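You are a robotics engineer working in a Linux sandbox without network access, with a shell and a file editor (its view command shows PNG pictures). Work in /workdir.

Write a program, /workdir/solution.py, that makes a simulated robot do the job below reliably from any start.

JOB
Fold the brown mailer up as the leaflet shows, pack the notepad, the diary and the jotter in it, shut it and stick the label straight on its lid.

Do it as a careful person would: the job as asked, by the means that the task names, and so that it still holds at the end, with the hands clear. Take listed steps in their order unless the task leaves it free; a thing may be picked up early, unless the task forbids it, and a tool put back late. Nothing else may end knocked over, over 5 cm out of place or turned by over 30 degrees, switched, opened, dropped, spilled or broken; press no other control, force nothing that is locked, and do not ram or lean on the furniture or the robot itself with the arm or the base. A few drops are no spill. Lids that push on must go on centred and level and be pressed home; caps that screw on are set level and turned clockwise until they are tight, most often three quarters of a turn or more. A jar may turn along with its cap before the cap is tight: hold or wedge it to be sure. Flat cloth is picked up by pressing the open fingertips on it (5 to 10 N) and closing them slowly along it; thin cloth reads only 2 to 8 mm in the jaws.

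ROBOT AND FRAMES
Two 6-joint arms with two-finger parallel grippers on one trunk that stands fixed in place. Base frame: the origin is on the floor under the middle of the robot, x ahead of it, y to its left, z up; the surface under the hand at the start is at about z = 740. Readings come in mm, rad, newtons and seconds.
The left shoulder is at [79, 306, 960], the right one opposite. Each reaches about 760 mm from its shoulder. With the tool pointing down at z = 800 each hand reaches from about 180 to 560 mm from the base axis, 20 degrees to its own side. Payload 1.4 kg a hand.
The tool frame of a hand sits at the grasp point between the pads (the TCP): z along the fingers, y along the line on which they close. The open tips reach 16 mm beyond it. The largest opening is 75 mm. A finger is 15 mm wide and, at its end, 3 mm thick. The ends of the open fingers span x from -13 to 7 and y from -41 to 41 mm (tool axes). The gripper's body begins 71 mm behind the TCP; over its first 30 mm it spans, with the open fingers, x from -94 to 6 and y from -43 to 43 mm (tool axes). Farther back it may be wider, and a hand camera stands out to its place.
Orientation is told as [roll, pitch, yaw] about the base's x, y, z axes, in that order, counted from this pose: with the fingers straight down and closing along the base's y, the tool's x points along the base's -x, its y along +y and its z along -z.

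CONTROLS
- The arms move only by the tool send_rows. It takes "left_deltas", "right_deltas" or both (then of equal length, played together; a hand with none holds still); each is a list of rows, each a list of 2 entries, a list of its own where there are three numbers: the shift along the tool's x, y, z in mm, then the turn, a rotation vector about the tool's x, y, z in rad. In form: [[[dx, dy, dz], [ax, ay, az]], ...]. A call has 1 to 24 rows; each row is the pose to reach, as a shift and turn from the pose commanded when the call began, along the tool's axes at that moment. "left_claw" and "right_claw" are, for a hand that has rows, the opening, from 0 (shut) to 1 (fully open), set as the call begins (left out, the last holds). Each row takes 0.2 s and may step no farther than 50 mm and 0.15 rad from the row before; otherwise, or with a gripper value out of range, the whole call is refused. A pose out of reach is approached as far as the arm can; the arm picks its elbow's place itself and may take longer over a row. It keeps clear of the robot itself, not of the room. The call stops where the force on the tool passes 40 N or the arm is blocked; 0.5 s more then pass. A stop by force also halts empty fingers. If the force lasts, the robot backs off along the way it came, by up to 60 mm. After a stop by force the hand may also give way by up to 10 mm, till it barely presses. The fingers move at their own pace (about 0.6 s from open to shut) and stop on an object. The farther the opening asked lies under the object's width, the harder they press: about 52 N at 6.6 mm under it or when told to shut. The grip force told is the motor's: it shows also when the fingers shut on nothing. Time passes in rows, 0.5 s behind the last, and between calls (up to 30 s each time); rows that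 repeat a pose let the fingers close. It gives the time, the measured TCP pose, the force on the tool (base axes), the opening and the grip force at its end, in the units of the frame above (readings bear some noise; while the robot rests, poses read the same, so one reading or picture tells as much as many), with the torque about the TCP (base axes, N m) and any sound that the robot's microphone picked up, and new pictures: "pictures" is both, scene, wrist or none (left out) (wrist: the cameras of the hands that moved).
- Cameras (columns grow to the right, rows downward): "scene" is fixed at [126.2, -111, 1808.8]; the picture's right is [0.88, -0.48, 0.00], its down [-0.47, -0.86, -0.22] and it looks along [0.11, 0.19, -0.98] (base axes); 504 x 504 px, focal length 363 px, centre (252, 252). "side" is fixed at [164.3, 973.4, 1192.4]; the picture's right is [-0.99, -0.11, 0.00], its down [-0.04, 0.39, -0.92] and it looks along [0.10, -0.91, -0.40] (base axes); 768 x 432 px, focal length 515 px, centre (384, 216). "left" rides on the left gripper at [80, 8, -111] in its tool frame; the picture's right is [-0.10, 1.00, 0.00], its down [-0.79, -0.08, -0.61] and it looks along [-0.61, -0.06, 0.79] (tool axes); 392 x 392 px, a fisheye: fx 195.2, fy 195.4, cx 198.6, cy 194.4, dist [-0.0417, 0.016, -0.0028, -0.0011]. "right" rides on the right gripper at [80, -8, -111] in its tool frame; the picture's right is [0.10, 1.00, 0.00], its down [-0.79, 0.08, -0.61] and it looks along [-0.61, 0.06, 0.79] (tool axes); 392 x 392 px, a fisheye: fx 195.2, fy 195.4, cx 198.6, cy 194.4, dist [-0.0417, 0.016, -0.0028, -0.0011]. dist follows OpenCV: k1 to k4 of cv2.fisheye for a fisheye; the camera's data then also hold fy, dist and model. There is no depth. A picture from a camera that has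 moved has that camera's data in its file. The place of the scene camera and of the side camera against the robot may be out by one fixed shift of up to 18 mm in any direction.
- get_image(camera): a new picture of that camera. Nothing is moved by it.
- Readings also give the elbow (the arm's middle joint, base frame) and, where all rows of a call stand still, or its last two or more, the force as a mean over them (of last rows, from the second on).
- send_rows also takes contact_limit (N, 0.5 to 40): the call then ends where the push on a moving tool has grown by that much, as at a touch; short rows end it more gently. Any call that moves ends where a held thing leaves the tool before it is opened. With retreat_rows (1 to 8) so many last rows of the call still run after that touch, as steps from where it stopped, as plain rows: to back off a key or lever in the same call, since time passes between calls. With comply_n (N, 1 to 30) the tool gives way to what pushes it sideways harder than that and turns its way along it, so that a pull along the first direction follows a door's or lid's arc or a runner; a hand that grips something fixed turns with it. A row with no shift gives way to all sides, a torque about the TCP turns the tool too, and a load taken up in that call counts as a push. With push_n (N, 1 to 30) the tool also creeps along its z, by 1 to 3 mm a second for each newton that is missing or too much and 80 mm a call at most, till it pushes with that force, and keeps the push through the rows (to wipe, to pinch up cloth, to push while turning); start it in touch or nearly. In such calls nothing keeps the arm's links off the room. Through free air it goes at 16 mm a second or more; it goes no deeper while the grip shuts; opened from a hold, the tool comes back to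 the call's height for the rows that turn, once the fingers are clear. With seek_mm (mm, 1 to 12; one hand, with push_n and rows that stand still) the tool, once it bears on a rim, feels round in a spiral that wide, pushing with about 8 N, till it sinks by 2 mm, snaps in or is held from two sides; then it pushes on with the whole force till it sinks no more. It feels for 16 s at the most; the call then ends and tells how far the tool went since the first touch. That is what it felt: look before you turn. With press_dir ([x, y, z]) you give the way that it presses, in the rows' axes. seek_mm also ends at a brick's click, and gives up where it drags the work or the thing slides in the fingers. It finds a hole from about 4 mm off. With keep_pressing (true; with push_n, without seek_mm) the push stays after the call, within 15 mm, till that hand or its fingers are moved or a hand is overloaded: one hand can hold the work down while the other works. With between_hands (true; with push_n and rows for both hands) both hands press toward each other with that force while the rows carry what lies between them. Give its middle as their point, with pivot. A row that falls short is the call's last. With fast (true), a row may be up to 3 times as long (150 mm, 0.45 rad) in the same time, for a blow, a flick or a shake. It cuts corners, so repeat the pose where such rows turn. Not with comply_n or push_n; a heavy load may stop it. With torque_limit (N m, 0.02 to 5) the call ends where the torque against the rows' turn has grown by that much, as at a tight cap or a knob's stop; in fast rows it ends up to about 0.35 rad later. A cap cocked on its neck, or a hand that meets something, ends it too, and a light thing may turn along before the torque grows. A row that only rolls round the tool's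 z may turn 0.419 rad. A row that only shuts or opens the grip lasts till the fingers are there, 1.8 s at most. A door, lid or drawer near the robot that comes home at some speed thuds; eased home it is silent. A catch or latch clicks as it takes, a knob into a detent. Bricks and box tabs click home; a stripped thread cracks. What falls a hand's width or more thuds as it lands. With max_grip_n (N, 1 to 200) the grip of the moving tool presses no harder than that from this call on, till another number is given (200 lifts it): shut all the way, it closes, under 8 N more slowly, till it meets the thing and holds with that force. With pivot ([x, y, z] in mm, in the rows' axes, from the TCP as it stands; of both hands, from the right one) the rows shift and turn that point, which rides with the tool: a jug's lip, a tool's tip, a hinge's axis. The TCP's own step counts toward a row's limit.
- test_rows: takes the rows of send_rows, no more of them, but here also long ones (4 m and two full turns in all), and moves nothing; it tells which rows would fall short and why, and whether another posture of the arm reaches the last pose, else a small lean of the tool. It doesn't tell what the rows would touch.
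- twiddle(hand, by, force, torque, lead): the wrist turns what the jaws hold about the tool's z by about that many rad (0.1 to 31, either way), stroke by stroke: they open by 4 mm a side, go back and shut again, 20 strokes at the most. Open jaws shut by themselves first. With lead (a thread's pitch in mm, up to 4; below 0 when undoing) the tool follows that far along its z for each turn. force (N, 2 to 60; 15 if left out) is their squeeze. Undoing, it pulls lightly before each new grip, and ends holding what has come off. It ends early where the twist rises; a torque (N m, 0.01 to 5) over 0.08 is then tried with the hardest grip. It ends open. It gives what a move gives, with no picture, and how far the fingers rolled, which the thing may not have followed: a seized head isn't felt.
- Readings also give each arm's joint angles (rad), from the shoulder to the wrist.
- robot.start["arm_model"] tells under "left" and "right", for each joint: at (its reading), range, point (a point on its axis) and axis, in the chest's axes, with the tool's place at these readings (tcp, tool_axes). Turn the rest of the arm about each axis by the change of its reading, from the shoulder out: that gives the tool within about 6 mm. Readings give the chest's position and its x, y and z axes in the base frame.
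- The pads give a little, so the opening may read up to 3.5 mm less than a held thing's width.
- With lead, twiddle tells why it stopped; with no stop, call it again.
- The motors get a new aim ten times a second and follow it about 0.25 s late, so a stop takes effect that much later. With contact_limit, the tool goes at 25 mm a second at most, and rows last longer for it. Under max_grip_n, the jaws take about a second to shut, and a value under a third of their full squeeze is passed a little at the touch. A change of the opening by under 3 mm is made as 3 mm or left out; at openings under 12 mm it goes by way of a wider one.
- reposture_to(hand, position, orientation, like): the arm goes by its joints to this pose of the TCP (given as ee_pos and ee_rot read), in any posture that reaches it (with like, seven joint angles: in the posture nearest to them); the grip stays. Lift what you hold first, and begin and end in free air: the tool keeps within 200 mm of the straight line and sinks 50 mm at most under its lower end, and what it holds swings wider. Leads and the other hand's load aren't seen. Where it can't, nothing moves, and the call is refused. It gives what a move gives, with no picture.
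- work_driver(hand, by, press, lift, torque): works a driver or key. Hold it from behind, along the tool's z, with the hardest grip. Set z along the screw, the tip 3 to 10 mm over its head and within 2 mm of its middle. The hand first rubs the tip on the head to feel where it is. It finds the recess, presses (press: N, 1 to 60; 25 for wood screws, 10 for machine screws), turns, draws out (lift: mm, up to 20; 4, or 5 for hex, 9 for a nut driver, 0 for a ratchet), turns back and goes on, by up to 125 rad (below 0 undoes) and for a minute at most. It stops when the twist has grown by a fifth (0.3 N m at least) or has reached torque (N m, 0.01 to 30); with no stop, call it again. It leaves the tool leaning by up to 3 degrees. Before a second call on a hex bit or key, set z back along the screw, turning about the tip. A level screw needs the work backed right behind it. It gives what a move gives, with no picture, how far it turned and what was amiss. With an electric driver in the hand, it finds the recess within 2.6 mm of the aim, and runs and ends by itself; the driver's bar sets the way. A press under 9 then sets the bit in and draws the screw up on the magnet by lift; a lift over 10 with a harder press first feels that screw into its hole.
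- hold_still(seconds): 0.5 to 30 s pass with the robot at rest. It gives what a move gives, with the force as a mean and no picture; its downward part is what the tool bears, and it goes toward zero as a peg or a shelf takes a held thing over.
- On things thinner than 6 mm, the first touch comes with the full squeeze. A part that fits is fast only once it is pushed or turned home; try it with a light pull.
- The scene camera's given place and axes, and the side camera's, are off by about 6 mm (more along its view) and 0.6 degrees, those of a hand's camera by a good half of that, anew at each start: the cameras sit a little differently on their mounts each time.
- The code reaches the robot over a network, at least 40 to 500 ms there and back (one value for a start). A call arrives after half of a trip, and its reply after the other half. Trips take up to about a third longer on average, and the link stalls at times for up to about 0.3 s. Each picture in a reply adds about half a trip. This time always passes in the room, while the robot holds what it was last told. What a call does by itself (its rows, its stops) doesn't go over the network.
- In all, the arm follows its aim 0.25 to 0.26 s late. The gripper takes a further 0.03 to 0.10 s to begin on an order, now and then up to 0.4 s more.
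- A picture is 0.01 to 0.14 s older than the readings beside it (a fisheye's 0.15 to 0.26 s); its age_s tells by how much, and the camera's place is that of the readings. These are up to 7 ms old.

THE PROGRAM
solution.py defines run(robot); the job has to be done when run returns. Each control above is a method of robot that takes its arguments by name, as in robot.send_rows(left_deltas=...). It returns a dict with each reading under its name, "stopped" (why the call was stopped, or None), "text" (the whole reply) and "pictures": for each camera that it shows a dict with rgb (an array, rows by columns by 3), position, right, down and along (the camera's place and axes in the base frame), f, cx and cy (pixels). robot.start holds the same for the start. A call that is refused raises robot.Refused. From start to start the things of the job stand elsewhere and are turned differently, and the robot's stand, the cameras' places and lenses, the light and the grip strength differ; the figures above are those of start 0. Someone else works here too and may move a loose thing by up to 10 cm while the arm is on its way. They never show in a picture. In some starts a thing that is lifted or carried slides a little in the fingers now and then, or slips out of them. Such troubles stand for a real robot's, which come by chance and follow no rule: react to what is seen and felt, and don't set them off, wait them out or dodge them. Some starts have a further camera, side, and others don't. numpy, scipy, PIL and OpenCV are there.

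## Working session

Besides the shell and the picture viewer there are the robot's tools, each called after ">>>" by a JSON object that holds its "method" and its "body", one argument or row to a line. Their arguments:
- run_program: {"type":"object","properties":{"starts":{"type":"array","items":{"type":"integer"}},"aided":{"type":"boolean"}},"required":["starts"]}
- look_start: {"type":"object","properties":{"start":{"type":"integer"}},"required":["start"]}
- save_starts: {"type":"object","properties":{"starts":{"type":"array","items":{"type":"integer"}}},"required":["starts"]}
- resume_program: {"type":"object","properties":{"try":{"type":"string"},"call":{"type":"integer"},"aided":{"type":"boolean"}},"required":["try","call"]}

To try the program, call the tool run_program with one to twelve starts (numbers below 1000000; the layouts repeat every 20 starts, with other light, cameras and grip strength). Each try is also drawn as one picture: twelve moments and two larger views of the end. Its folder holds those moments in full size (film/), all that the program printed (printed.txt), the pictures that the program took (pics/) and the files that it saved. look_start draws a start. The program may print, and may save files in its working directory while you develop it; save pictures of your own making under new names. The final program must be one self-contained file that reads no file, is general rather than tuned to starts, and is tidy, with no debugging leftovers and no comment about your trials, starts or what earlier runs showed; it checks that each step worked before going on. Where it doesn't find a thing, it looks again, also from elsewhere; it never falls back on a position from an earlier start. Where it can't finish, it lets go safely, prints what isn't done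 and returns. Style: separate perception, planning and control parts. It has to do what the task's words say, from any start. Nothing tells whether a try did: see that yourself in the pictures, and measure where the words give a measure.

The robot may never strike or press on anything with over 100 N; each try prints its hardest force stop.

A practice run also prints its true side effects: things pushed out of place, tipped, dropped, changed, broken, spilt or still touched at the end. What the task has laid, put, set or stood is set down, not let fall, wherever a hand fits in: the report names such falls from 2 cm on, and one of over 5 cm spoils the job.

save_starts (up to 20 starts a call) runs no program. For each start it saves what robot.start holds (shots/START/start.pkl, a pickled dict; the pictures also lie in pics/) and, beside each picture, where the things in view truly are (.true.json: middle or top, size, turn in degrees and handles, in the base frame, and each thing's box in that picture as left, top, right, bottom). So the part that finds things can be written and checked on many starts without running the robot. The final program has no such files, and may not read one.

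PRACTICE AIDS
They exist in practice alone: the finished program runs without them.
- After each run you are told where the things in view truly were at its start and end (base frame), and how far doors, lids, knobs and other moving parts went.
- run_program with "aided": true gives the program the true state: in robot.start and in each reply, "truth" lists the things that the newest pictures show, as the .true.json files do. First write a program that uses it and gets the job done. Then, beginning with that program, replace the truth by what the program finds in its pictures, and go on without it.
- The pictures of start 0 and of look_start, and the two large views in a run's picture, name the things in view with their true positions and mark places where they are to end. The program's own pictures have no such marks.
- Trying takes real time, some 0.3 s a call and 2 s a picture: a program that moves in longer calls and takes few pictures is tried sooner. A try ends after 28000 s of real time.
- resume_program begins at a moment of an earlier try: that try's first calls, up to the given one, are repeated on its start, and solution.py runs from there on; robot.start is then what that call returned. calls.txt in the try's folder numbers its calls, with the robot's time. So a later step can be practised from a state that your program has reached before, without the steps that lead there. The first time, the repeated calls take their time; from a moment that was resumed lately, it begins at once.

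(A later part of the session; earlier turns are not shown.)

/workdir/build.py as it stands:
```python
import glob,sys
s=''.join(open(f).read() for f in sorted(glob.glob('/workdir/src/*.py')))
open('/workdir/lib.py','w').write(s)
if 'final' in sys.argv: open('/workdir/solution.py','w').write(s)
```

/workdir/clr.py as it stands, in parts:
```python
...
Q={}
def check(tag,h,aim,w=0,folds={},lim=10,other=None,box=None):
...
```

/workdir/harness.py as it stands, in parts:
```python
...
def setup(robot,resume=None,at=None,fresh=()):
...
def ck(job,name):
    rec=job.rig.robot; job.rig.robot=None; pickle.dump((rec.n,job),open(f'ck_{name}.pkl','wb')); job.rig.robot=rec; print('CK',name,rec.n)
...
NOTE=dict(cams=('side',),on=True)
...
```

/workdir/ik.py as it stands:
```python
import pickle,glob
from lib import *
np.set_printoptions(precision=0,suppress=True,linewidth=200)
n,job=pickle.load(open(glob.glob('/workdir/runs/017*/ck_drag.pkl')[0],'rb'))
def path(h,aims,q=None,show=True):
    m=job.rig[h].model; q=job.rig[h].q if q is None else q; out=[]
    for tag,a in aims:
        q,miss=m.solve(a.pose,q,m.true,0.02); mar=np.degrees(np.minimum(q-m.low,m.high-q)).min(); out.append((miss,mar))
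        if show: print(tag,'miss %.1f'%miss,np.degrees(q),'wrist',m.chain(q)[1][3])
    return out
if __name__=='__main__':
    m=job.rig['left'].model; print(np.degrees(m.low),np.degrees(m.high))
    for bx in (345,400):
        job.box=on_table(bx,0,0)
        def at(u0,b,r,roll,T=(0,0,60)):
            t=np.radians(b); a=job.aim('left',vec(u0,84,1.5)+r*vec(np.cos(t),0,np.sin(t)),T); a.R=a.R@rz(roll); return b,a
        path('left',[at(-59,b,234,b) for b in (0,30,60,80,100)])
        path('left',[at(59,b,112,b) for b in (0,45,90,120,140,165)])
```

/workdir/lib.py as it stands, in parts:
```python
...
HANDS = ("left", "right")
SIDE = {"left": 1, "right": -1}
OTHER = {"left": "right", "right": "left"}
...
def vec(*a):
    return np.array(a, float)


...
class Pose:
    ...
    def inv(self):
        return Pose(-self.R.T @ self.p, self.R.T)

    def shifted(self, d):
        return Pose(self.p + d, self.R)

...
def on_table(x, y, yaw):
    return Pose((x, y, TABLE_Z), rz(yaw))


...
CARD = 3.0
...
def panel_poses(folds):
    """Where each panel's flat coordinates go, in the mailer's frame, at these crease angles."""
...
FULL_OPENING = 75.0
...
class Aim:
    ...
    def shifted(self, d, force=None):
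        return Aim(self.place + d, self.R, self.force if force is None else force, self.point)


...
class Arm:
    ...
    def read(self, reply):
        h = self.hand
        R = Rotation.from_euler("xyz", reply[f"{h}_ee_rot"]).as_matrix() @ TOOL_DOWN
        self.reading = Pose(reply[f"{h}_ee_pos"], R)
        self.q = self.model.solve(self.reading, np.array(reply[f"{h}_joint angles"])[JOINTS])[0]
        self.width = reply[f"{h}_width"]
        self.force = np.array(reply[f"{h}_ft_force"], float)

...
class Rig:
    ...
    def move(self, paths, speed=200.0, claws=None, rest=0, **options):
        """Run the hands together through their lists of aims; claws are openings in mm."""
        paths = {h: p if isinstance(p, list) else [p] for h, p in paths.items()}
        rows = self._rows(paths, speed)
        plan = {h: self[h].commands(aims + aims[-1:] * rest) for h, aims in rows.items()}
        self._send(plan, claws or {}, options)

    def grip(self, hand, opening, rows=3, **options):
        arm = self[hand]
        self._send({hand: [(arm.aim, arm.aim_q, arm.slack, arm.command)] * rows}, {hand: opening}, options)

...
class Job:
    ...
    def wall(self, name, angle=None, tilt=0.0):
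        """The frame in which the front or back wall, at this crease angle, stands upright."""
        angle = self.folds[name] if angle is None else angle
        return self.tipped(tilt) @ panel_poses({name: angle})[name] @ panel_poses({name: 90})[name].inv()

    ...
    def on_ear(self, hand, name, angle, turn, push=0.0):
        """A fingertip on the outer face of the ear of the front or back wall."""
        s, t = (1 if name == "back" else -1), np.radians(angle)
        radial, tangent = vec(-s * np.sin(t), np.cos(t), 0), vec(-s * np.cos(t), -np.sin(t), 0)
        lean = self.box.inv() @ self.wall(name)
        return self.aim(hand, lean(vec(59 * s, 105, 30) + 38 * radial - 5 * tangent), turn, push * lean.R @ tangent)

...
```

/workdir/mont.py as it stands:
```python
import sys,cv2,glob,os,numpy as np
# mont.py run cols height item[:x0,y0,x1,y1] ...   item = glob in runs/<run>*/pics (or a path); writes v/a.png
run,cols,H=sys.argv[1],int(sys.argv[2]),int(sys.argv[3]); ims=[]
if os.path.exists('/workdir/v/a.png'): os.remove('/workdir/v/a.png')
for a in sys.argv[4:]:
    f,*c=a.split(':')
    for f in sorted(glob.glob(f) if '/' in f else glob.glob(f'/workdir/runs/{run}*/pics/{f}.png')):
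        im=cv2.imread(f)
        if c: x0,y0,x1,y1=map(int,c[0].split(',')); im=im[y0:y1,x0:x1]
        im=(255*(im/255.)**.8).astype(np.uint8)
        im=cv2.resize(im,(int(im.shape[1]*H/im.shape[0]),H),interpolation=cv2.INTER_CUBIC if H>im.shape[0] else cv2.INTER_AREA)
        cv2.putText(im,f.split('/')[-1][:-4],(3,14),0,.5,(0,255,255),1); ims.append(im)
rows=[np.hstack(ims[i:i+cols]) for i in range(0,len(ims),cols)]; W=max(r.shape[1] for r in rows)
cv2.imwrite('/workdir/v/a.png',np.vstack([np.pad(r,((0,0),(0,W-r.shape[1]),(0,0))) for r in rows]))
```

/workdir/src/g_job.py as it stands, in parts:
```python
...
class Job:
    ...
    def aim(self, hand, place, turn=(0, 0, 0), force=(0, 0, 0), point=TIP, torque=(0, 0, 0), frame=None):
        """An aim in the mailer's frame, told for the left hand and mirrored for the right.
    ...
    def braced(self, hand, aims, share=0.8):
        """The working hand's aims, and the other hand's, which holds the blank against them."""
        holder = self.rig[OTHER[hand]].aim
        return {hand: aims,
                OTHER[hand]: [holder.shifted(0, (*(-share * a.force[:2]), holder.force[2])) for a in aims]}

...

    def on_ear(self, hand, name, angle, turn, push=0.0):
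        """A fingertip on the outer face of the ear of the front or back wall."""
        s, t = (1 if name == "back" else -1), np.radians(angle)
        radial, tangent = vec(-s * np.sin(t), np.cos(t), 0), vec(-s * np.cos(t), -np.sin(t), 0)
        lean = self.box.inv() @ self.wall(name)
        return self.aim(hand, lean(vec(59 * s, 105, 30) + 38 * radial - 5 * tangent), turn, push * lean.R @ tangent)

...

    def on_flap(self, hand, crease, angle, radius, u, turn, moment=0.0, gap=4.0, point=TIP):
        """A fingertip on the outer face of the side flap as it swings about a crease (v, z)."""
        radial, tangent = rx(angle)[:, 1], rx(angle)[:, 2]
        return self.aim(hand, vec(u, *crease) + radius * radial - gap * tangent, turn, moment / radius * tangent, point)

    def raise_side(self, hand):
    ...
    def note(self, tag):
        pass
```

>>> {"method": "resume_program", "body": {
  "try": "runs/039_start15",
  "call": 112,
  "aided": true
}}

```text
start 15: the program ran to its end; ended at 205 s after 20 calls; force stops 0; side effects: order box front is still touched; order box left side is still touched; order box left inner is still touched; picture: runs/040_start15/film.png
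truly, at the start (base frame, mm): brown mailer middle [322.0, -11.0, 741.0], turned -82.0 degrees; notepad middle [342.0, 322.0, 748.0], turned -13.0 degrees; brown mailer inside top [326.0, -10.0, 743.0], turned -82.0 degrees; diary middle [472.0, 390.0, 748.0], turned 6.0 degrees; jotter middle [472.0, 270.0, 748.0], turned -127.0 degrees; label middle [506.0, -268.0, 815.0], turned -88.0 degrees; brown mailer front wall middle [235.0, -23.0, 741.0], turned to 0.0 degrees (shut 90.0, open 0.0); brown mailer left inner wall middle [295.0, 189.0, 741.0], turned to 0.0 degrees (shut 90.0, open 0.0); brown mailer right front ear middle [254.0, -153.0, 741.0], turned to -0.0 degrees (shut 90.0, open 0.0); brown mailer right outer wall middle [341.0, -147.0, 741.0], turned to 0.0 degrees (shut 90.0, open 0.0); brown mailer left wall top middle [299.0, 157.0, 741.0], turned to 0.0 degrees (shut 90.0, open 0.0); brown mailer left back ear middle [390.0, 131.0, 741.0], turned to 0.0 degrees (shut 90.0, open 0.0); brown mailer left front ear middle [219.0, 107.0, 741.0], turned to -0.0 degrees (shut 90.0, open 0.0); brown mailer back wall middle [410.0, 1.0, 741.0], turned to -0.0 degrees (shut 90.0, open 0.0); brown mailer left outer wall middle [304.0, 125.0, 741.0], turned to 0.0 degrees (shut 90.0, open 0.0); brown mailer right wall top middle [345.0, -179.0, 741.0], turned to 0.0 degrees (shut 90.0, open 0.0)
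truly, at the end (base frame, mm): brown mailer middle [386.0, -16.0, 741.0], turned -91.0 degrees; notepad middle [342.0, 322.0, 748.0], turned -13.0 degrees; brown mailer inside top [390.0, -16.0, 743.0], turned -91.0 degrees; diary middle [472.0, 390.0, 748.0], turned 6.0 degrees; jotter middle [473.0, 248.0, 748.0], turned -129.0 degrees; label middle [506.0, -268.0, 815.0], turned -88.0 degrees; brown mailer left inner wall middle [388.0, 65.0, 794.0], turned to 103.0 degrees (shut 90.0, open 0.0); brown mailer left wall top middle [388.0, 92.0, 803.0], turned to 11.2 degrees (shut 90.0, open 0.0); brown mailer left front ear middle [355.0, 89.0, 770.0], turned to 92.6 degrees (shut 90.0, open 0.0); brown mailer left outer wall middle [388.0, 93.0, 771.0], turned to 90.3 degrees (shut 90.0, open 0.0); brown mailer front wall middle [326.0, -14.0, 770.0], turned to 88.9 degrees (shut 90.0, open 0.0); brown mailer right front ear middle [323.0, -145.0, 769.0], turned to 1.0 degrees (shut 90.0, open 0.0); brown mailer left back ear middle [438.0, 88.0, 778.0], turned to 90.9 degrees (shut 90.0, open 0.0); brown mailer right outer wall middle [382.0, -153.0, 742.0], turned to 0.4 degrees (shut 90.0, open 0.0); brown mailer right wall top middle [381.0, -185.0, 742.0], turned to -0.3 degrees (shut 90.0, open 0.0); brown mailer back wall middle [459.0, -17.0, 767.0], turned to 61.4 degrees (shut 90.0, open 0.0)
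truly, parts that move: brown mailer front wall turns from 90 (shut) to 0 (open) degrees: 0 at the start, 0 to 89.2 on the way, 88.9 at the end; brown mailer left inner wall turns from 90 (shut) to 0 (open) degrees: 0 at the start, -0.1 to 103 on the way, 103 at the end; brown mailer right front ear turns from 90 (shut) to 0 (open) degrees: -0 at the start, -0 to 1 on the way, 1 at the end; brown mailer right outer wall turns from 90 (shut) to 0 (open) degrees: 0 at the start, 0 to 0.4 on the way, 0.4 at the end; brown mailer left wall top turns from 90 (shut) to 0 (open) degrees: 0 at the start, 0 to 36 on the way, 11.2 at the end; brown mailer left back ear turns from 90 (shut) to 0 (open) degrees: 0 at the start, 0 to 150.1 on the way, 90.9 at the end; brown mailer left front ear turns from 90 (shut) to 0 (open) degrees: -0 at the start, -0 to 172 on the way, 92.6 at the end; brown mailer back wall turns from 90 (shut) to 0 (open) degrees: -0 at the start, -0 to 108.2 on the way, 61.4 at the end
```

```bash
cd /workdir && cat runs/040*/log.txt; python3 mont.py 040 3 392 'p*_left'
```

```text
resumed at 112 off 0.7
 [113] lifted l [-27.5 245.6   6.9] e[-2.5 -0.4 -1.1] r0 F[0.  1.8 0.8] w0 | r [-52.3 -53.1  59.6] e[ 2.9 -0.4  1.6] r1 F[-0.2 -0.2 -1.2] w3
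  TRUE[115] lifted [384.3  -9.4  14.5] ypr [ 0.2 12.8  0.3] back=59 front=76 Lfe=92 Rfe=1 | ~Lbe=79 Lw=16 lid=1
 [117] under l [-24.4 214.4   4.8] e[ 0.6  2.4 -2.2] r1 F[ 1.6  3.1 -2.3] w0 | r [-55.4 -58.3  32.2] e[-0.2 -5.6 -1.8] r1 F[-0.4 -2.1 12.8] w3
  TRUE[119] under [384.2 -15.7   0.5] ypr [-0.7 -0.   0. ] back=59 front=89 Lfe=92 Li=3 Lo=6 Lt=3 Rfe=1 | ~Lbe=79 Lw=16 lid=1
 [120] raised l [ -9.9 109.9 103.8] e[-1.9 -5.8  2.5] r2 F[ 3.6  1.  -0.4] w0 | r [-54.9 -57.3  32.5] e[ 0.3 -4.6 -1.5] r1 F[-0.4 -3.8 12.4] w3
  TRUE[122] raised [385.5 -15.8   0.5] ypr [-1.4 -0.2 -0. ] front=89 Lbe=85 Lfe=92 Li=6 Lo=83 Lt=7 Lw=16 Rfe=1 | ~back=59
CK raised 122
 [124] t45 l [-7.7 73.6 90.9] e[-2.7 -7.  -0.5] r1 F[-2.7  4.6  3.5] w44 | r [-54.9 -56.9  32.6] e[ 0.2 -4.1 -1.4] r1 F[-1.6 -4.9 11.1] w3
  TRUE[126] t45 [385.6 -15.6   0.5] ypr [-1.5 -0.1  0. ] front=89 Lbe=95 Lfe=92 Li=14 Lo=90 Lt=36 Lw=16 Rfe=1 | ~back=59
 [127] t90 l [-8.2 66.5 64.7] e[-3.2  0.3  2.1] r1 F[-5.3  4.3  8.6] w44 | r [-54.5 -57.6  32.1] e[ 0.7 -4.9 -1.9] r1 F[-2.  -1.6 11.7] w3
  TRUE[129] t90 [385.6 -15.6   0.5] ypr [-1.5 -0.1  0. ] front=89 Lbe=95 Lfe=97 Li=71 Lo=91 Lt=25 Lw=16 Rfe=1 | ~back=59 lid=1
CK t90 129
 [130] t130 l [ 1.4 64.7 51.2] e[ 6.4 -3.3 21.5] r2 F[-6.9  0.4 21.8] w44 | r [-52.7 -60.1  31.6] e[ 2.5 -7.4 -2.4] r1 F[-1.4  0.1 14.4] w3
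  TRUE[132] t130 [385.7 -15.6   0.4] ypr [-1.4 -0.  -0. ] back=61 front=89 Lbe=91 Lfe=94 Li=103 Lo=90 Lt=11 Rfe=1 | ~Lw=16 lid=1
```

View /workdir/v/a.png

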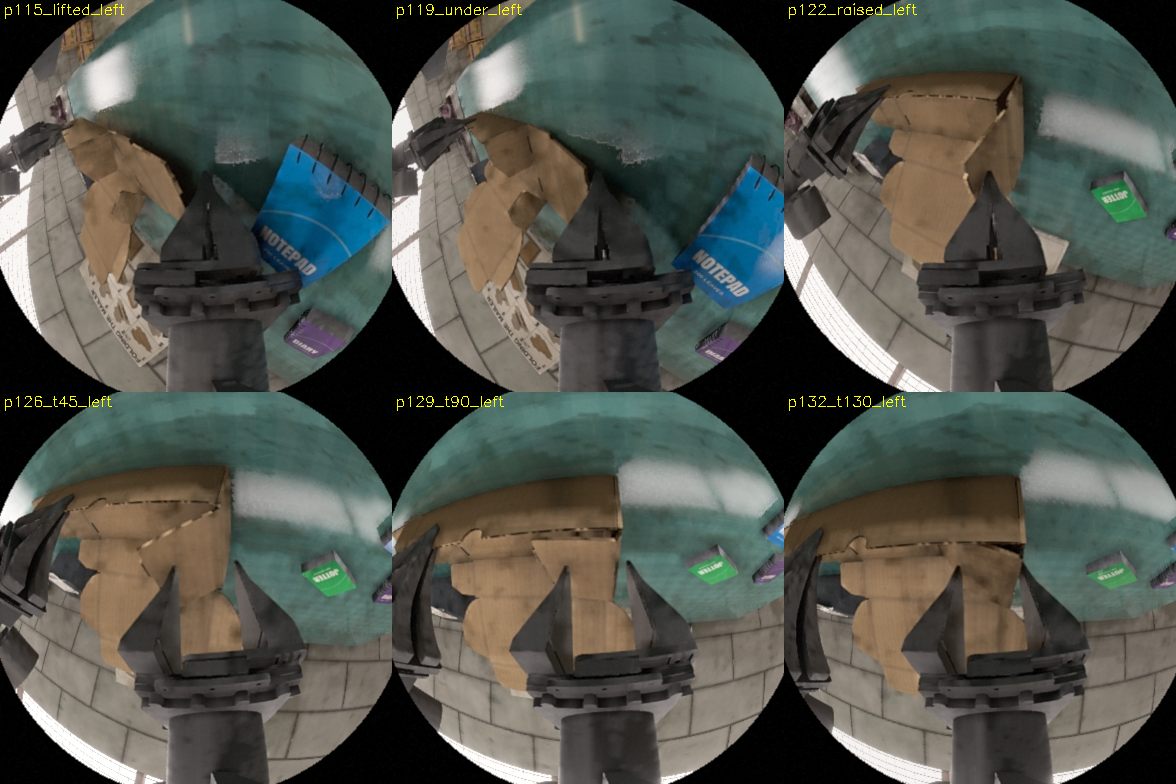

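```bash
cd /workdir
cat > t15.py <<'EOF'
from clr import *
A=job.aim; L,R='left','right'
RAIL=vec(-22,0,-2)
for bx,by,yaw in ((390,0,0),(390,0,-10),(390,0,-20),(390,-40,0),(420,0,0),(420,0,-15)):
  job.box=on_table(bx,by,yaw)
  for t in ((90,0,45),(90,0,35),(80,0,45)):
    f=dict(front=60,back=60); f.update({f'{h} {e} ear':90 for h in HANDS for e in ('front','back')})
    Q.clear(); check(f'  ',L,A(L,(0,105,100),(45,0,30)),75,f,lim=-9)
    check(f'{bx,by,yaw,t}',L,A(L,(0,105,64),t,point=RAIL),75,f,lim=8)
    f.update(front=91,back=91)
    o=check(f'     end',L,A(L,(0,105,45),t,point=RAIL),20,f,lim=8)
    check(f'     W',R,A(R,(-5,105,22),(0,30,0)),10,f,other=o,lim=-9)
EOF
python3 t15.py | grep -v '^   l'
```

```text
(390, 0, 0, (90, 0, 45)) l  J6:13 f+/Lfe:-0 f-/Lbe:-0
     end l  J6:13 f+/Lfe:-0 f-/Lbe:-0
     W r  J3:52 
(390, 0, 0, (90, 0, 35)) l  J6:11 f+/Lfe:-0 f-/Lbe:-0
     end l  J6:11 f+/Lfe:-0 f-/Lbe:-0
     W r  J3:52 
(390, 0, 0, (80, 0, 45)) l  J6:23 f+/Lfe:-0 f-/Lbe:3
     end l  J6:23 f+/Lfe:-0 f-/Lbe:-1
     W r  J3:52 
(390, 0, -10, (90, 0, 45)) l  J6:28 f+/Lfe:-0 f-/Lbe:-0
     end l  J6:28 f+/Lfe:-0 f-/Lbe:-0
     W r  J3:51 
(390, 0, -10, (90, 0, 35)) l  J6:24 f+/Lfe:-0 f-/Lbe:-0
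     end l  J6:24 f+/Lfe:-0 f-/Lbe:-0
     W r  J3:51 
(390, 0, -10, (80, 0, 45)) l  J6:38 f+/Lfe:-0 f-/Lbe:3
     end l  J6:38 f+/Lfe:-0 f-/Lbe:-1
     W r  J3:51 
(390, 0, -20, (90, 0, 45)) l  J4:36 f+/Lfe:-0 f-/Lbe:-0
     end l  J4:39 f+/Lfe:-0 f-/Lbe:-0
     W r  J3:52 cam/PLATE:22
(390, 0, -20, (90, 0, 35)) l  J6:36 f+/Lfe:-0 f-/Lbe:-0
     end l  J6:36 f+/Lfe:-0 f-/Lbe:-0
     W r  J3:52 cam/PLATE:22
(390, 0, -20, (80, 0, 45)) l  J4:36 f+/Lfe:-0 f-/Lbe:3
     end l  J4:38 f+/Lfe:-0 f-/Lbe:-1
     W r  J3:52 cam/PLATE:22
(390, -40, 0, (90, 0, 45)) l  J6:4 f+/Lfe:-0 f-/Lbe:-0
     end l  J6:4 f+/Lfe:-0 f-/Lbe:-0
     W r  J3:46 
(390, -40, 0, (90, 0, 35)) l  J6:3 f+/Lfe:-0 f-/Lbe:-0
     end l  J6:3 f+/Lfe:-0 f-/Lbe:-0
     W r  J3:46 
(390, -40, 0, (80, 0, 45)) l  J6:14 f+/Lfe:-0 f-/Lbe:3
     end l  J6:14 f+/Lfe:-0 f-/Lbe:-1
     W r  J3:46 
(420, 0, 0, (90, 0, 45)) l  J6:14 f+/Lfe:-0 f-/Lbe:-0
     end l  J6:14 f+/Lfe:-0 f-/Lbe:-0
     W r  J3:58 
(420, 0, 0, (90, 0, 35)) l  J6:12 f+/Lfe:-0 f-/Lbe:-0
     end l  J6:12 f+/Lfe:-0 f-/Lbe:-0
     W r  J3:58 
(420, 0, 0, (80, 0, 45)) l  J6:24 f+/Lfe:-0 f-/Lbe:3
     end l  J6:24 f+/Lfe:-0 f-/Lbe:-1
     W r  J3:58 
(420, 0, -15, (90, 0, 45)) l  J6:36 f+/Lfe:-0 f-/Lbe:-0
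     end l  J6:36 f+/Lfe:-0 f-/Lbe:-0
     W r  J3:57 
(420, 0, -15, (90, 0, 35)) l  J6:31 f+/Lfe:-0 f-/Lbe:-0
     end l  J6:31 f+/Lfe:-0 f-/Lbe:-0
     W r  J3:57 
(420, 0, -15, (80, 0, 45)) l  J4:39 f+/Lfe:-0 f-/Lbe:3
     end l  J4:41 f+/Lfe:-0 f-/Lbe:-1
     W r  J3:57 
```

```bash
cd /workdir && cat > t16.py <<'EOF'
from clr import *
A=job.aim; L,R='left','right'
for bx,by in ((390,0),(360,0),(340,0)):
  job.box=on_table(bx,by,0)
  for tilt in (20,42,55):
    Q.clear()
    for a in (90,110,125,135,142):
        check(f'{bx} {tilt} {a}',R,A(R,(-59,72,34),(-90,0,tilt),frame=job.wall('front',a)),3,dict(front=0,back=68),lim=8)
EOF
python3 t16.py | grep -v " 110 "
```

```text
390 20 90 r  J3:59 
390 20 125 r  J4:8 j5/lid:-0 j5/tuck:-0 j5/Rw:6
390 20 135 r MISS 79 J4:1 f+/floor:3 f-/floor:-0 f-/back:-1 f-/lid:-1 f-/table:-1 plate/back:0 plate/lid:-0 plate/Rw:4 motor/lid:-0 motor/tuck:2 motor/Rw:1 cam/lid:6 cam/Rbe:3 cam/Rw:5 j5/lid:-0 j5/tuck:1 j5/Rw:1 fore/tuck:0
390 42 90 r  J3:45 
390 42 125 r  J4:26 j5/lid:5 j5/Rw:-0
390 42 135 r  J4:9 plate/lid:2 motor/Rw:3 j5/Rw:1
390 42 142 r MISS 29 J4:1 f-/floor:4 f-/back:6 f-/lid:0 plate/back:-0 plate/lid:-1 plate/Rbe:0 plate/Rw:2 motor/back:3 motor/lid:-0 motor/Rbe:5 motor/Rw:-0 cam/Ri:-0 cam/table:-3 j5/Rw:0
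390 55 90 r  J3:39 
390 55 125 r  J5:28 cam/Ri:-0 cam/table:-0 j5/Rw:-0
390 55 135 r  J4:22 plate/lid:4 plate/Rw:2 cam/Ri:-0 cam/table:-5 j5/Rw:7
390 55 142 r  J4:9 plate/back:2 plate/lid:-1 plate/Rbe:1 plate/Rw:-1 cam/Ri:-1 cam/table:-9
360 20 90 r  J3:52 
360 20 125 r  J4:15 j5/lid:-0 j5/tuck:0 j5/Rw:8
360 20 135 r MISS 15 J4:1 plate/lid:0 motor/lid:-1 motor/tuck:1 motor/Rw:1 j5/lid:-0 j5/tuck:1 j5/Rw:-0 fore/tuck:4
360 20 142 r MISS 103 J4:1 f+/floor:-1 f+/back:-1 f+/lid:-1 f+/table:-11 f-/floor:-1 f-/back:-1 f-/lid:-1 f-/table:-17 plate/back:0 plate/lid:-0 plate/Rw:6 motor/lid:0 motor/tuck:1 motor/Rw:1 cam/back:5 cam/lid:-0 cam/Rbe:0 cam/Rw:-1 fore/tuck:-1
360 42 90 r  J3:37 
360 42 125 r  J4:33 j5/lid:3 j5/Rw:0
360 42 135 r  J4:17 plate/lid:2 motor/Rw:3 j5/Rw:2
360 42 142 r  J4:5 plate/back:-1 plate/lid:-1 plate/Rbe:1 plate/Rw:1 motor/lid:8 motor/Rw:-0 j5/Rw:0
360 55 90 r  J3:31 
360 55 125 r  J5:27 cam/Ri:-0 cam/table:-0 j5/Rw:1
360 55 135 r  J5:25 plate/lid:4 plate/Rw:2 cam/Ri:-0 cam/table:-5 j5/Rw:5
360 55 142 r  J4:18 plate/back:1 plate/lid:-1 plate/Rbe:1 plate/Rw:-1 cam/Ri:-1 cam/table:-9
340 20 90 r  J3:48 
340 20 125 r  J4:19 j5/lid:-0 j5/tuck:-0
340 20 135 r  J4:4 plate/lid:5 motor/lid:-1 motor/tuck:-1 motor/Rw:-0 j5/lid:0 j5/tuck:1 j5/Rw:0 fore/tuck:5
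340 20 142 r MISS 51 J4:1 f+/floor:2 f-/floor:-1 f-/back:-0 f-/lid:-0 f-/table:-2 plate/back:0 plate/lid:0 plate/Rbe:4 motor/back:3 motor/lid:0 motor/tuck:0 motor/Rw:0 cam/lid:5 cam/Rbe:2 cam/Rw:3 j5/lid:-0 fore/tuck:-0
340 42 90 r  J3:33 
340 42 125 r  J5:38 j5/lid:1 j5/Rw:-0
340 42 135 r  J4:22 plate/lid:2 motor/Rw:3 j5/Rw:1
340 42 142 r  J4:10 plate/back:-1 plate/lid:-1 plate/Rbe:1 plate/Rw:1 motor/lid:8 motor/Rw:-0 j5/Rw:-0
340 55 90 r  J3:26 
340 55 125 r  J5:27 cam/Ri:-0 cam/table:-0 j5/Rw:-1
340 55 135 r  J5:25 plate/lid:4 plate/Rw:2 cam/Ri:-0 cam/table:-5 j5/Rw:4
340 55 142 r  J5:23 plate/back:1 plate/lid:-1 plate/Rbe:1 plate/Rw:-1 cam/Ri:-1 cam/table:-9
```

```bash
cd /workdir && cat > t17.py <<'EOF'
from clr import *
A=job.aim; L,R='left','right'
job.box=on_table(385,0,0)
for back in (58,70):
  f=dict(front=90,back=back); job.folds=f
  oR=check('hold',R,A(R,(-59,72,34),(-90,0,42)),3,f,lim=-5)
  for t in ((75,0,38),(80,10,38)):
    print('==',back,t)
    for name in ('front','back'):
        Q.pop(L,0); check('',L,A(L,(0,150,100),(40,0,30)),0,f,lim=-9)
        for e in (-20,10,45,90,125,155):
            o=check(f'{name[0]}{e}',L,job.on_ear(L,name,e,t),0,dict(f,**{f'left {name} ear':max(e,0)}),other=oR,lim=6)
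            if e==-20:
                P=job.box.inv()(np.vstack(list(o.values()))); P=P[P[:,2]<85]; print('   low zone',P.min(0),P.max(0))
        f[f'left {name} ear']=85
    f=dict(front=90,back=back)
EOF
python3 t17.py | grep -v '^ l'
```

```text
hold r  J3:43 
== 58 (75, 0, 38)
f-20 l  J3:37 f-/Lfe:4
   low zone [-115.  136.   23.] [-10. 285.  85.]
f10 l  J6:41 f+/Lfe:4 f-/Lfe:0
f45 l  J6:39 f-/Lfe:3
f90 l  J6:33 
f125 l  J6:28 f+/Lfe:6
f155 l  J6:24 f+/front:5 f+/Lfe:1 f-/Lfe:6
b-20 l  J6:41 f+/Lbe:0 f-/Lbe:4
   low zone [ 47. 136.   9.] [155. 285.  85.]
b10 l  J6:41 f+/Lbe:-1 f-/Lbe:-0
b45 l  J6:40 f+/Lbe:0 f-/Lbe:3
b90 l  J6:35 
b125 l  J6:31 
b155 l  J6:28 f-/Lbe:5
== 58 (80, 10, 38)
f-20 l  J3:25 
   low zone [-131.  136.   23.] [-28. 282.  85.]
f10 l  J3:30 f-/Lfe:1
f45 l  J6:30 f-/Lfe:5
f90 l  J6:24 
f125 l  J6:18 f+/Lfe:4
f155 l  J6:14 f+/front:-1 f+/Lfe:-0 f-/Lfe:4
b-20 l  J6:32 f+/Lbe:0 f-/Lbe:0
   low zone [ 32. 136.   9.] [138. 286.  85.]
b10 l  J6:32 f+/Lbe:-0 f-/Lbe:-0
b45 l  J6:31 f+/Lbe:-0 f-/Lbe:2
b90 l  J6:25 
b125 l  J6:21 
b155 l  J6:19 
hold r  J3:43 
== 70 (75, 0, 38)
f-20 l  J3:37 f-/Lfe:4
   low zone [-115.  136.   23.] [-10. 285.  85.]
f10 l  J6:41 f+/Lfe:4 f-/Lfe:0
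f45 l  J6:39 f-/Lfe:3
f90 l  J6:33 
f125 l  J6:28 f+/Lfe:6
f155 l  J6:24 f+/front:5 f+/Lfe:1 f-/Lfe:6
b-20 l  J6:41 f+/Lbe:-0
   low zone [ 45. 136.  15.] [152. 285.  85.]
b10 l  J6:41 f+/Lbe:-1 f-/Lbe:-1
b45 l  J6:40 f+/Lbe:1 f-/Lbe:5
b90 l  J6:35 
b125 l  J6:30 
b155 l  J6:28 f-/back:5 f-/Lbe:3 plate/Lw:0
== 70 (80, 10, 38)
f-20 l  J3:25 
   low zone [-131.  136.   23.] [-28. 282.  85.]
f10 l  J3:30 f-/Lfe:1
f45 l  J6:30 f-/Lfe:5
f90 l  J6:24 
f125 l  J6:18 f+/Lfe:4
f155 l  J6:14 f+/front:-1 f+/Lfe:-0 f-/Lfe:4
b-20 l  J6:32 f+/Lbe:0 f-/Lbe:5
   low zone [ 29. 136.  15.] [134. 282.  85.]
b10 l  J6:32 f+/Lbe:0 f-/Lbe:0
b45 l  J6:31 f+/Lbe:-0 f-/Lbe:4
b90 l  J6:25 
b125 l  J6:21 
b155 l  J6:19 
```

```bash
cd /workdir && python3 - <<'EOF'
s=open('/workdir/src/g_job.py').read()
i=s.index('    def on_ear'); j=s.index('    def on_flap(')
new='''    def on_front_wall(self, hand, angle, force=(0, 0, 0), rise=0.0):
        return self.aim(hand, (-59, 72, 34 + rise), (-90, 0, 42), force, frame=self.wall("front", angle))

    def overfold_front_wall(self, hand):
        self.rig.move({hand: [self.on_front_wall(hand, angle, (0, 0, -8)) for angle in (90, 105, 123)]}, rest=1)
        self.note("over")
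        self.rig.move({hand: [self.on_front_wall(hand, angle, (0, 0, -8)) for angle in (105, 90)]}, rest=1)

    def take_front_wall(self, hand):
        rig, other = self.rig, OTHER[hand]
        above = self.on_front_wall(hand, 90, rise=50)
        rig.move({hand: [self.aim(hand, (-30, 130, 120), (0, 0, 35)), above]}, claws={hand: 30})
        rig.move({hand: self.on_front_wall(hand, 90)}, speed=80, rest=1)
        rig.grip(hand, 0, 7, max_grip_n=35)
        rig.move({hand: self.on_front_wall(hand, 90, (0, 0, -8)), other: rig[other].aim.shifted(0, (0, 0, 0))},
                 claws={other: 30}, rest=4)
        rig.move({other: [self.on_front_wall(other, 90, rise=50), self.aim(other, (-30, 130, 120), (0, 0, 35))]})

    def on_ear(self, hand, name, angle, push=0.0):
        """A fingertip on the outer face of the ear of the front or back wall."""
        s, t = (1 if name == "back" else -1), np.radians(angle)
        radial, tangent = vec(-s * np.sin(t), np.cos(t), 0), vec(-s * np.cos(t), -np.sin(t), 0)
        lean = self.box.inv() @ self.wall(name)
        gap = np.interp(angle, (0, 90, 150), (5, 2, 5))
        return self.aim(hand, lean(vec(59 * s, 105, 32) + 39 * radial - gap * tangent), (75, 0, 38),
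                        push * lean.R @ tangent)

    def fold_ear(self, hand, name):
        rig, outward = self.rig, self.box.R @ (0, SIDE[hand], 0)
        sweep = [self.on_ear(hand, name, *step) for step in (
            (0, 0), (20, 0.7), (45, 1), (70, 1.2), (95, 1.3), (120, 1.3), (140, 1.3), (156, 1.3))]
        start = sweep[0].shifted(self.box.R @ (20 if name == "back" else -14, 0, 0))
        beside = start.shifted(36 * outward + (0, 0, 10))
        rig.move({hand: [beside.shifted(10 * outward + (0, 0, 50)), beside, start]}, claws={hand: 0})
        rig.move({hand: sweep}, speed=100, rest=1)
        self.note("ear")
        back = [a.shifted(0, (0, 0, 0)) for a in sweep[-2:3:-1]]
        rig.move({hand: back + [back[-1].shifted(70 * outward + (0, 0, 50))]})

    def clamp_walls(self, hand):
        """Pull both walls upright by pressing on the top edges of this side's ears."""
        rig, rail, turn = self.rig, vec(-22, 0, -2), (90, 0, 45)
        ears = panel_poses(dict(self.folds, **{f"{hand} {name} ear": 90 for name in ("front", "back")}))
        tips = np.array([ears[f"{hand} {name} ear"]((u, 159.5 * SIDE[hand], CARD / 2))
                         for name, u in (("front", -100), ("back", 100))])
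        u = tips[:, 0].mean()
        at = lambda u, z, down=0: self.aim(hand, (u, 105, z), turn, (0, 0, -down), rail)
        rig.move({hand: [self.aim(hand, (0, 150, 130), (45, 0, 35)), at(u, 80)]}, claws={hand: FULL_OPENING})
        rig.move({hand: [at(u, 62), at(u, 60, 12)]}, speed=25, rest=1)
        self.note("railed")
        for opening, share, z in ((56, 0.6, 56), (38, 0.3, 50), (22, 0, 45)):
            rig.move({hand: at(u * share, z, 18)}, claws={hand: opening}, rest=3, max_grip_n=10)
            self.note("closing")

'''
open('/workdir/src/g_job.py','w').write(s[:i]+new+s[j:])
EOF
python3 build.py; cat > solution.py <<'EOF'
import sys
sys.path.insert(0,'/workdir')
from harness import *
@guard
def run(robot):
    job,rec=setup(robot,('037','carried')); rig=job.rig
    A=job.aim; here=job.here; L,R='left','right'
    rig.grip(R,14)
    rig.move({R:A(R,(-59,72,34),(-90,0,42))},speed=60,rest=1)
    rig.grip(R,0,6,max_grip_n=35); job.locate()
    job.overfold_front_wall(R); job.locate()
    job.fold_ear(L,'front'); job.fold_ear(L,'back'); job.locate(); ck(job,'lears')
    job.take_front_wall(L); job.locate()
    job.box=job.box.shifted((-8,35,0)); rig.move({L:[rig[L].aim.shifted((0,0,2),(0,0,0)),job.on_front_wall(L,90,rise=2),job.on_front_wall(L,90,(0,0,-8))]},speed=80,rest=1); job.locate()
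    job.fold_ear(R,'front'); job.fold_ear(R,'back'); job.locate(); ck(job,'rears')
    job.raise_side(R); ck(job,'raised')
    rig.move(job.braced(R,[job.on_flap(R,(108.2,1.5),a,100,-8,(0,15,40)) for a in (70,50,35)]))
    rig.move({R:A(R,(-10,230,110),(0,15,40))})
    rig.move({L:job.on_front_wall(L,90)},claws={L:40},rest=3)
    rig.move({L:[job.on_front_wall(L,80,rise=15),job.on_front_wall(L,75,rise=60)]},speed=60); job.locate(); ck(job,'free')
    NOTE['cams']=('side','right')
    job.clamp_walls(L); ck(job,'clamped')
EOF
```

```text
(no output)
```

>>> {"method": "resume_program", "body": {
  "try": "runs/037_start15",
  "call": 88,
  "aided": true
}}

```text
start 15: the program ran to its end; ended at 244 s after 68 calls; force stops 0; side effects: order box left front ear is still touched; picture: runs/041_start15/film.png
truly, at the start (base frame, mm): brown mailer middle [322.0, -11.0, 741.0], turned -82.0 degrees; notepad middle [342.0, 322.0, 748.0], turned -13.0 degrees; brown mailer inside top [326.0, -10.0, 743.0], turned -82.0 degrees; diary middle [472.0, 390.0, 748.0], turned 6.0 degrees; jotter middle [472.0, 270.0, 748.0], turned -127.0 degrees; label middle [506.0, -268.0, 815.0], turned -88.0 degrees; brown mailer front wall middle [235.0, -23.0, 741.0], turned to 0.0 degrees (shut 90.0, open 0.0); brown mailer left inner wall middle [295.0, 189.0, 741.0], turned to 0.0 degrees (shut 90.0, open 0.0); brown mailer right front ear middle [254.0, -153.0, 741.0], turned to -0.0 degrees (shut 90.0, open 0.0); brown mailer right outer wall middle [341.0, -147.0, 741.0], turned to 0.0 degrees (shut 90.0, open 0.0); brown mailer left wall top middle [299.0, 157.0, 741.0], turned to 0.0 degrees (shut 90.0, open 0.0); brown mailer left back ear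 middle [390.0, 131.0, 741.0], turned to 0.0 degrees (shut 90.0, open 0.0); brown mailer left front ear middle [219.0, 107.0, 741.0], turned to -0.0 degrees (shut 90.0, open 0.0); brown mailer back wall middle [410.0, 1.0, 741.0], turned to -0.0 degrees (shut 90.0, open 0.0); brown mailer left outer wall middle [304.0, 125.0, 741.0], turned to 0.0 degrees (shut 90.0, open 0.0); brown mailer right wall top middle [345.0, -179.0, 741.0], turned to 0.0 degrees (shut 90.0, open 0.0)
truly, at the end (base frame, mm): brown mailer middle [367.0, 19.0, 741.0], turned -90.0 degrees; notepad middle [342.0, 322.0, 748.0], turned -13.0 degrees; brown mailer inside top [371.0, 19.0, 743.0], turned -90.0 degrees; diary middle [472.0, 390.0, 748.0], turned 6.0 degrees; jotter middle [474.0, 273.0, 748.0], turned -127.0 degrees; label middle [506.0, -268.0, 815.0], turned -88.0 degrees; brown mailer left front ear middle [335.0, 129.0, 768.0], turned to 77.6 degrees (shut 90.0, open 0.0); brown mailer left back ear middle [418.0, 130.0, 778.0], turned to 75.0 degrees (shut 90.0, open 0.0); brown mailer left outer wall middle [367.0, 156.0, 741.0], turned to 0.0 degrees (shut 90.0, open 0.0); brown mailer left wall top middle [368.0, 188.0, 742.0], turned to 0.0 degrees (shut 90.0, open 0.0); brown mailer front wall middle [309.0, 19.0, 770.0], turned to 92.3 degrees (shut 90.0, open 0.0); brown mailer right inner wall middle [365.0, -180.0, 757.0], turned to -0.8 degrees (shut 90.0, open 0.0); brown mailer back wall middle [440.0, 18.0, 767.0], turned to 60.9 degrees (shut 90.0, open 0.0); brown mailer left lid wing middle [479.0, 136.0, 846.0], turned to 12.6 degrees (shut 90.0, open 0.0); brown mailer left inner wall middle [368.0, 220.0, 742.0], turned to -0.0 degrees (shut 90.0,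 open 0.0); brown mailer right wall top middle [365.0, -151.0, 743.0], turned to 26.4 degrees (shut 90.0, open 0.0)
truly, parts that move: brown mailer front wall turns from 90 (shut) to 0 (open) degrees: 0 at the start, 0 to 121.6 on the way, 92.3 at the end; brown mailer left inner wall turns from 90 (shut) to 0 (open) degrees: 0 at the start, -0.1 to 0 on the way, -0 at the end; brown mailer right front ear turns from 90 (shut) to 0 (open) degrees: -0 at the start, -0 to 165.6 on the way, 87.2 at the end; brown mailer right outer wall turns from 90 (shut) to 0 (open) degrees: 0 at the start, 0 to 2.2 on the way, 0.3 at the end; brown mailer left wall top turns from 90 (shut) to 0 (open) degrees: 0 at the start, 0 to 0 on the way, 0 at the end; brown mailer left back ear turns from 90 (shut) to 0 (open) degrees: 0 at the start, 0 to 145.9 on the way, 75 at the end; brown mailer left front ear turns from 90 (shut) to 0 (open) degrees: -0 at the start, -0 to 164.1 on the way, 77.6 at the end; brown mailer back wall turns from 90 (shut) to 0 (open) degrees: -0 at the start, -0 to 68.4 on the way, 60.9 at the end
```

```bash
cd /workdir && cat runs/041*/log.txt; python3 mont.py 041 4 300 'p*[gd]_side:120,60,560,400' 'p*_right'
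```

```text
resumed at 88 off 0.2
  TRUE[93] loc [389.1  -6.9   3. ] ypr [0.  2.2 0. ] back=58 front=85 Rfe=1 | ~Lw=13
 [94] over l [-21.8 259.3 149.6] e[-2.3  1.  -0.4] r0 F[ 3.  -0.4 -0.3] w0 | r [-36.1 -69.2  27.9] e[ 5.2  2.8 -0.8] r2 F[-3.7  0.1  8.6] w3
  TRUE[95] over [385.2 -21.1   0.4] ypr [ 0.9  0.1 -0.1] back=59 front=122 Rfe=1 | ~Lw=13
  TRUE[98] loc [385.4 -21.1   0.3] ypr [ 0.8  0.1 -0.1] back=59 front=88 Rfe=1 | ~Lw=13
 [100] ear l [-39.1  74.4  31. ] e[ 0.3  3.  -1.5] r0 F[ 3.7  3.1 -2.7] w0 | r [-53.5 -55.2  32.2] e[ 2.6  1.8 -1.8] r1 F[3.4 0.5 3.7] w3
  TRUE[101] ear [386.1 -21.7   0.5] ypr [0.4 0.  0. ] back=59 front=88 Lfe=164 Rfe=1 | ~Lw=13
 [104] ear l [59.1 72.  37.1] e[ 1.7  0.6 -1.1] r1 F[-3.5  1.3  1.9] w0 | r [-53.6 -55.2  32.2] e[ 2.5  1.8 -1.8] r2 F[3.6 0.9 4. ] w3
  TRUE[105] ear [385.8 -21.7   0.5] ypr [ 0.5 -0.   0.1] back=58 front=88 Lbe=146 Lfe=87 Lw=13 Rfe=1 | ~
  TRUE[108] loc [385.7 -21.7   0.5] ypr [0.5 0.1 0. ] front=88 Lbe=76 Lfe=87 Lw=13 Rfe=1 | ~back=58
CK lears 108
  TRUE[116] loc [383.4 -21.1   0.6] ypr [ 1.3 -0.   0. ] front=88 Lbe=76 Lfe=87 Rfe=1 | ~back=58 Lw=13
  TRUE[119] loc [366.8  14.2   0.5] ypr [0.8 0.  0. ] front=89 Lbe=76 Lfe=87 Rfe=1 | ~back=59 Lw=13
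 [121] ear l [-53.4  74.7  30.4] e[-2.4  3.6 -3.6] r1 F[-0.6  1.2 10.5] w3 | r [-40.4 -73.4  30.8] e[-1.5 -2.  -1.5] r1 F[ 3.9 -2.5 -2. ] w0
  TRUE[122] ear [366.6  14.1   0.4] ypr [ 0.7 -0.  -0. ] front=89 Lbe=76 Lfe=87 Rfe=166 | ~back=59 Lw=13
 [125] ear l [-53.3  74.6  30.4] e[-2.4  3.4 -3.6] r1 F[-0.7  0.1  9.4] w3 | r [ 63.3 -72.1  37.3] e[ 5.9 -0.7 -0.9] r1 F[-3.6 -0.6  2.7] w0
  TRUE[126] ear [366.7  14.    0.4] ypr [ 0.8 -0.   0. ] back=58 front=90 Lfe=87 Rfe=87 | ~Lbe=76 Lw=13
  TRUE[129] loc [366.6  13.9   0.4] ypr [ 0.7 -0.  -0. ] front=90 Lbe=76 Lfe=87 | ~back=58 Lw=13 Rfe=1
CK rears 129
 [130] lifted l [-50.4  72.4  57.9] e[ 0.4  1.1 -0.1] r0 F[-1.9  0.4 -2.9] w3 | r [ -27.4 -245.2    6.9] e[-2.4  0.8 -1.1] r0 F[ 0.1 -0.8  1.2] w0
  TRUE[131] lifted [367.6  13.2  14. ] ypr [ 0.8 12.8 -0.1] front=77 Lbe=76 Lfe=87 Rfe=87 | ~back=59 Lw=13
 [133] under l [-54.7  78.7  30.7] e[-3.9  7.4 -3.3] r2 F[-1.   1.6 12.8] w3 | r [ -23.8 -214.2    4.2] e[ 1.2 -2.2 -2.8] r1 F[ 2.1 -3.3 -2.4] w0
  TRUE[134] under [367.1  20.4   0.4] ypr [1.7 0.  0. ] front=90 Lbe=76 Lfe=87 Rfe=87 Ri=5 Ro=2 Rt=6 | ~back=59 Lw=13
 [135] raised l [-53.2  74.4  30.6] e[-2.4  3.1 -3.4] r1 F[-1.6  1.5  9.8] w3 | r [  -8.6 -106.1  106.4] e[-0.6  9.5  5.1] r2 F[ 3.6  0.1 -1.2] w0
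  TRUE[136] raised [369.1  17.    0.4] ypr [ 2.1 -0.  -0.1] front=90 Lbe=76 Lfe=87 Lo=1 Rfe=87 Ri=-1 Rt=26 | ~back=59 Lw=13
CK raised 136
  TRUE[142] loc [370.7  19.7   0.4] ypr [0.5 0.1 0. ] front=63 Lbe=76 Lfe=77 Rfe=87 Ri=-1 Rt=26 | ~back=59 Lw=13
CK free 142
 [145] railed l [ -2.7 104.9  60.4] e[-4.7 -0.1  0.4] r1 F[-0.7  2.2 14.9] w74 | r [ -12.1 -237.3  110.4] e[ 1.  -1.5  0.4] r0 F[ 0.3  0.9 -2.2] w0
  TRUE[147] railed [371.   19.7   0.4] ypr [0.3 0.1 0. ] back=62 front=61 Lbe=77 Lfe=78 Lw=13 Ri=-1 Rt=26 | ~Rfe=87
 [148] closing l [ -4.2 104.7  57.5] e[-5.4 -0.3  1.5] r3 F[ 0.   1.8 21.3] w57 | r [ -12.  -237.3  110.6] e[ 1.1 -1.5  0.6] r0 F[ 0.5  1.  -2.2] w0
  TRUE[150] closing [371.1  19.5   0.6] ypr [ 0.3 -0.1 -0. ] back=68 front=68 Lbe=77 Lfe=80 Lw=13 Ri=-1 | ~Rfe=87 Ro=-1 Rt=29
 [151] closing l [  3.3 105.4  50. ] e[ 2.7  0.4 -0. ] r2 F[ 1.   1.7 19.5] w38 | r [ -11.9 -237.4  110.7] e[ 1.2 -1.6  0.7] r0 F[ 0.5  1.1 -2.2] w0
  TRUE[153] closing [367.9  18.9   1. ] ypr [-0.2  0.  -0.2] back=61 front=89 Lbe=76 Lfe=78 Lo=1 Lw=13 Ri=-1 Rt=26 | ~Rfe=87
 [154] closing l [ -0.6 105.1  46.9] e[-0.6  0.1  1.9] r3 F[ 1.   2.4 21.1] w22 | r [ -11.8 -237.4  110.8] e[ 1.3 -1.6  0.8] r0 F[ 0.7  0.4 -1.3] w0
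  TRUE[156] closing [366.6  18.5   0.4] ypr [-0.4 -0.1  0. ] back=61 front=92 Lbe=75 Lfe=78 Lw=13 Ri=-1 Rt=26 | ~Rfe=87
CK clamped 156
```

View /workdir/v/a.png

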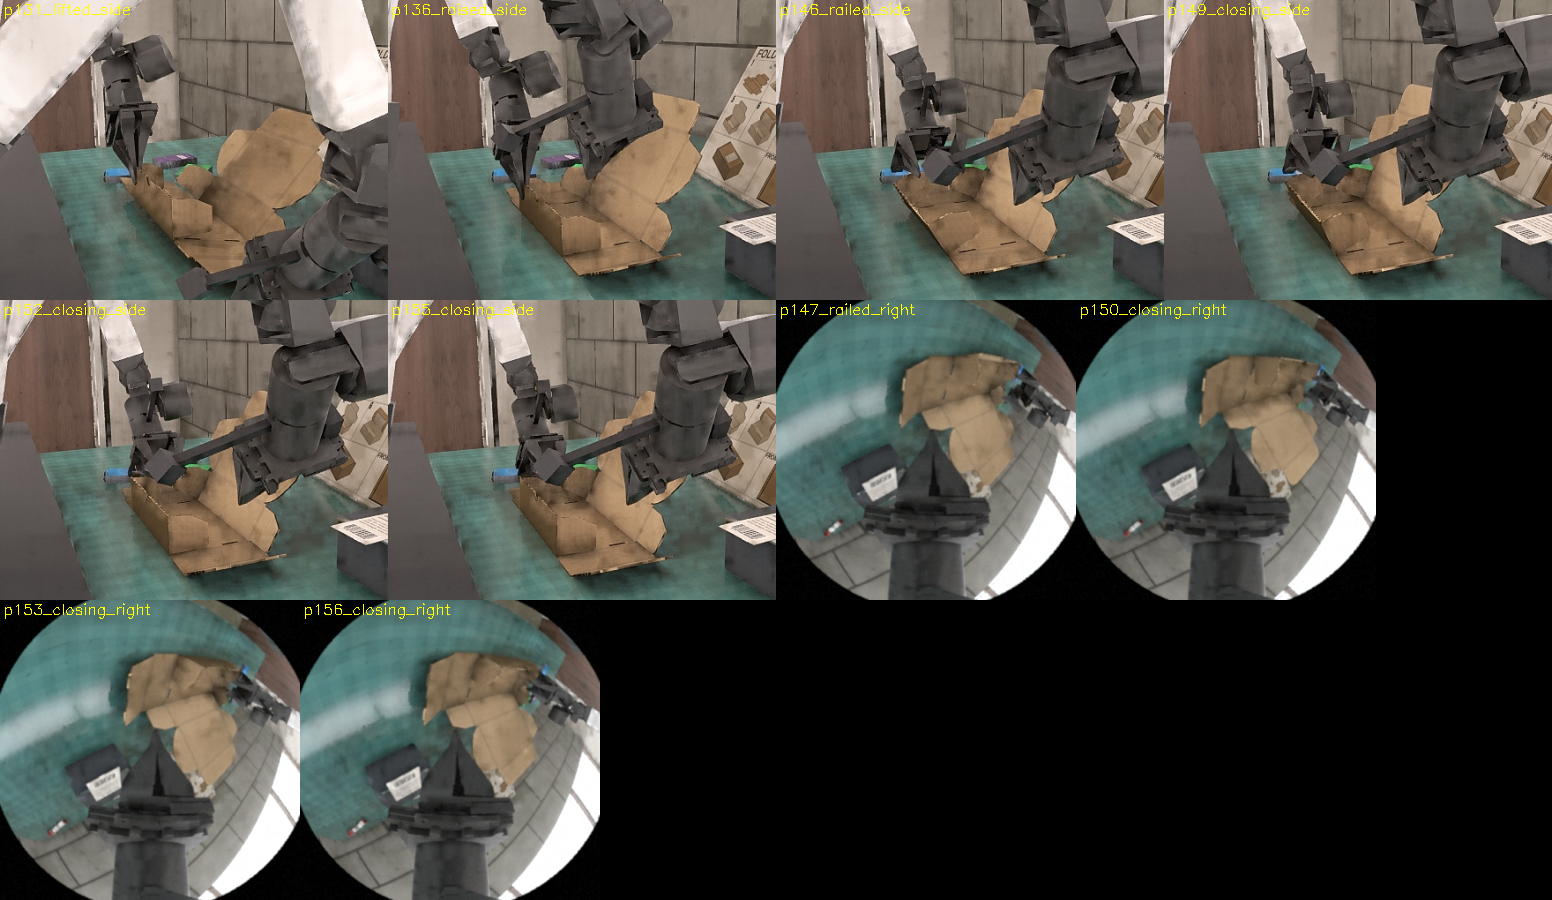

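```bash
cd /workdir && cat > solution.py <<'EOF'
import sys
sys.path.insert(0,'/workdir')
from harness import *
@guard
def run(robot):
    job,rec=setup(robot,('041','rears'),at=123,fresh=HANDS); rig=job.rig
    A=job.aim; here=job.here; L,R='left','right'
    rig[L].aim=job.on_front_wall(L,90,(0,0,-8))
    NOTE['cams']=('side','right')
    hand,name=R,'back'; outward=job.box.R@(0,-1,0)
    sweep=[job.on_ear(hand,name,*s) for s in ((0,0),(20,.7),(45,1),(70,1.2))]
    start=sweep[0].shifted(job.box.R@(20,0,0)); beside=start.shifted(36*outward+(0,0,10))
    rig.move({hand:[beside.shifted(10*outward+(0,0,50)),beside]}); job.note('beside')
    rig.move({hand:start}); job.note('start')
    for i,a in enumerate(sweep[:3]): rig.move({hand:a},speed=100); job.note(f's{i}')
EOF
```

```text
(no output)
```

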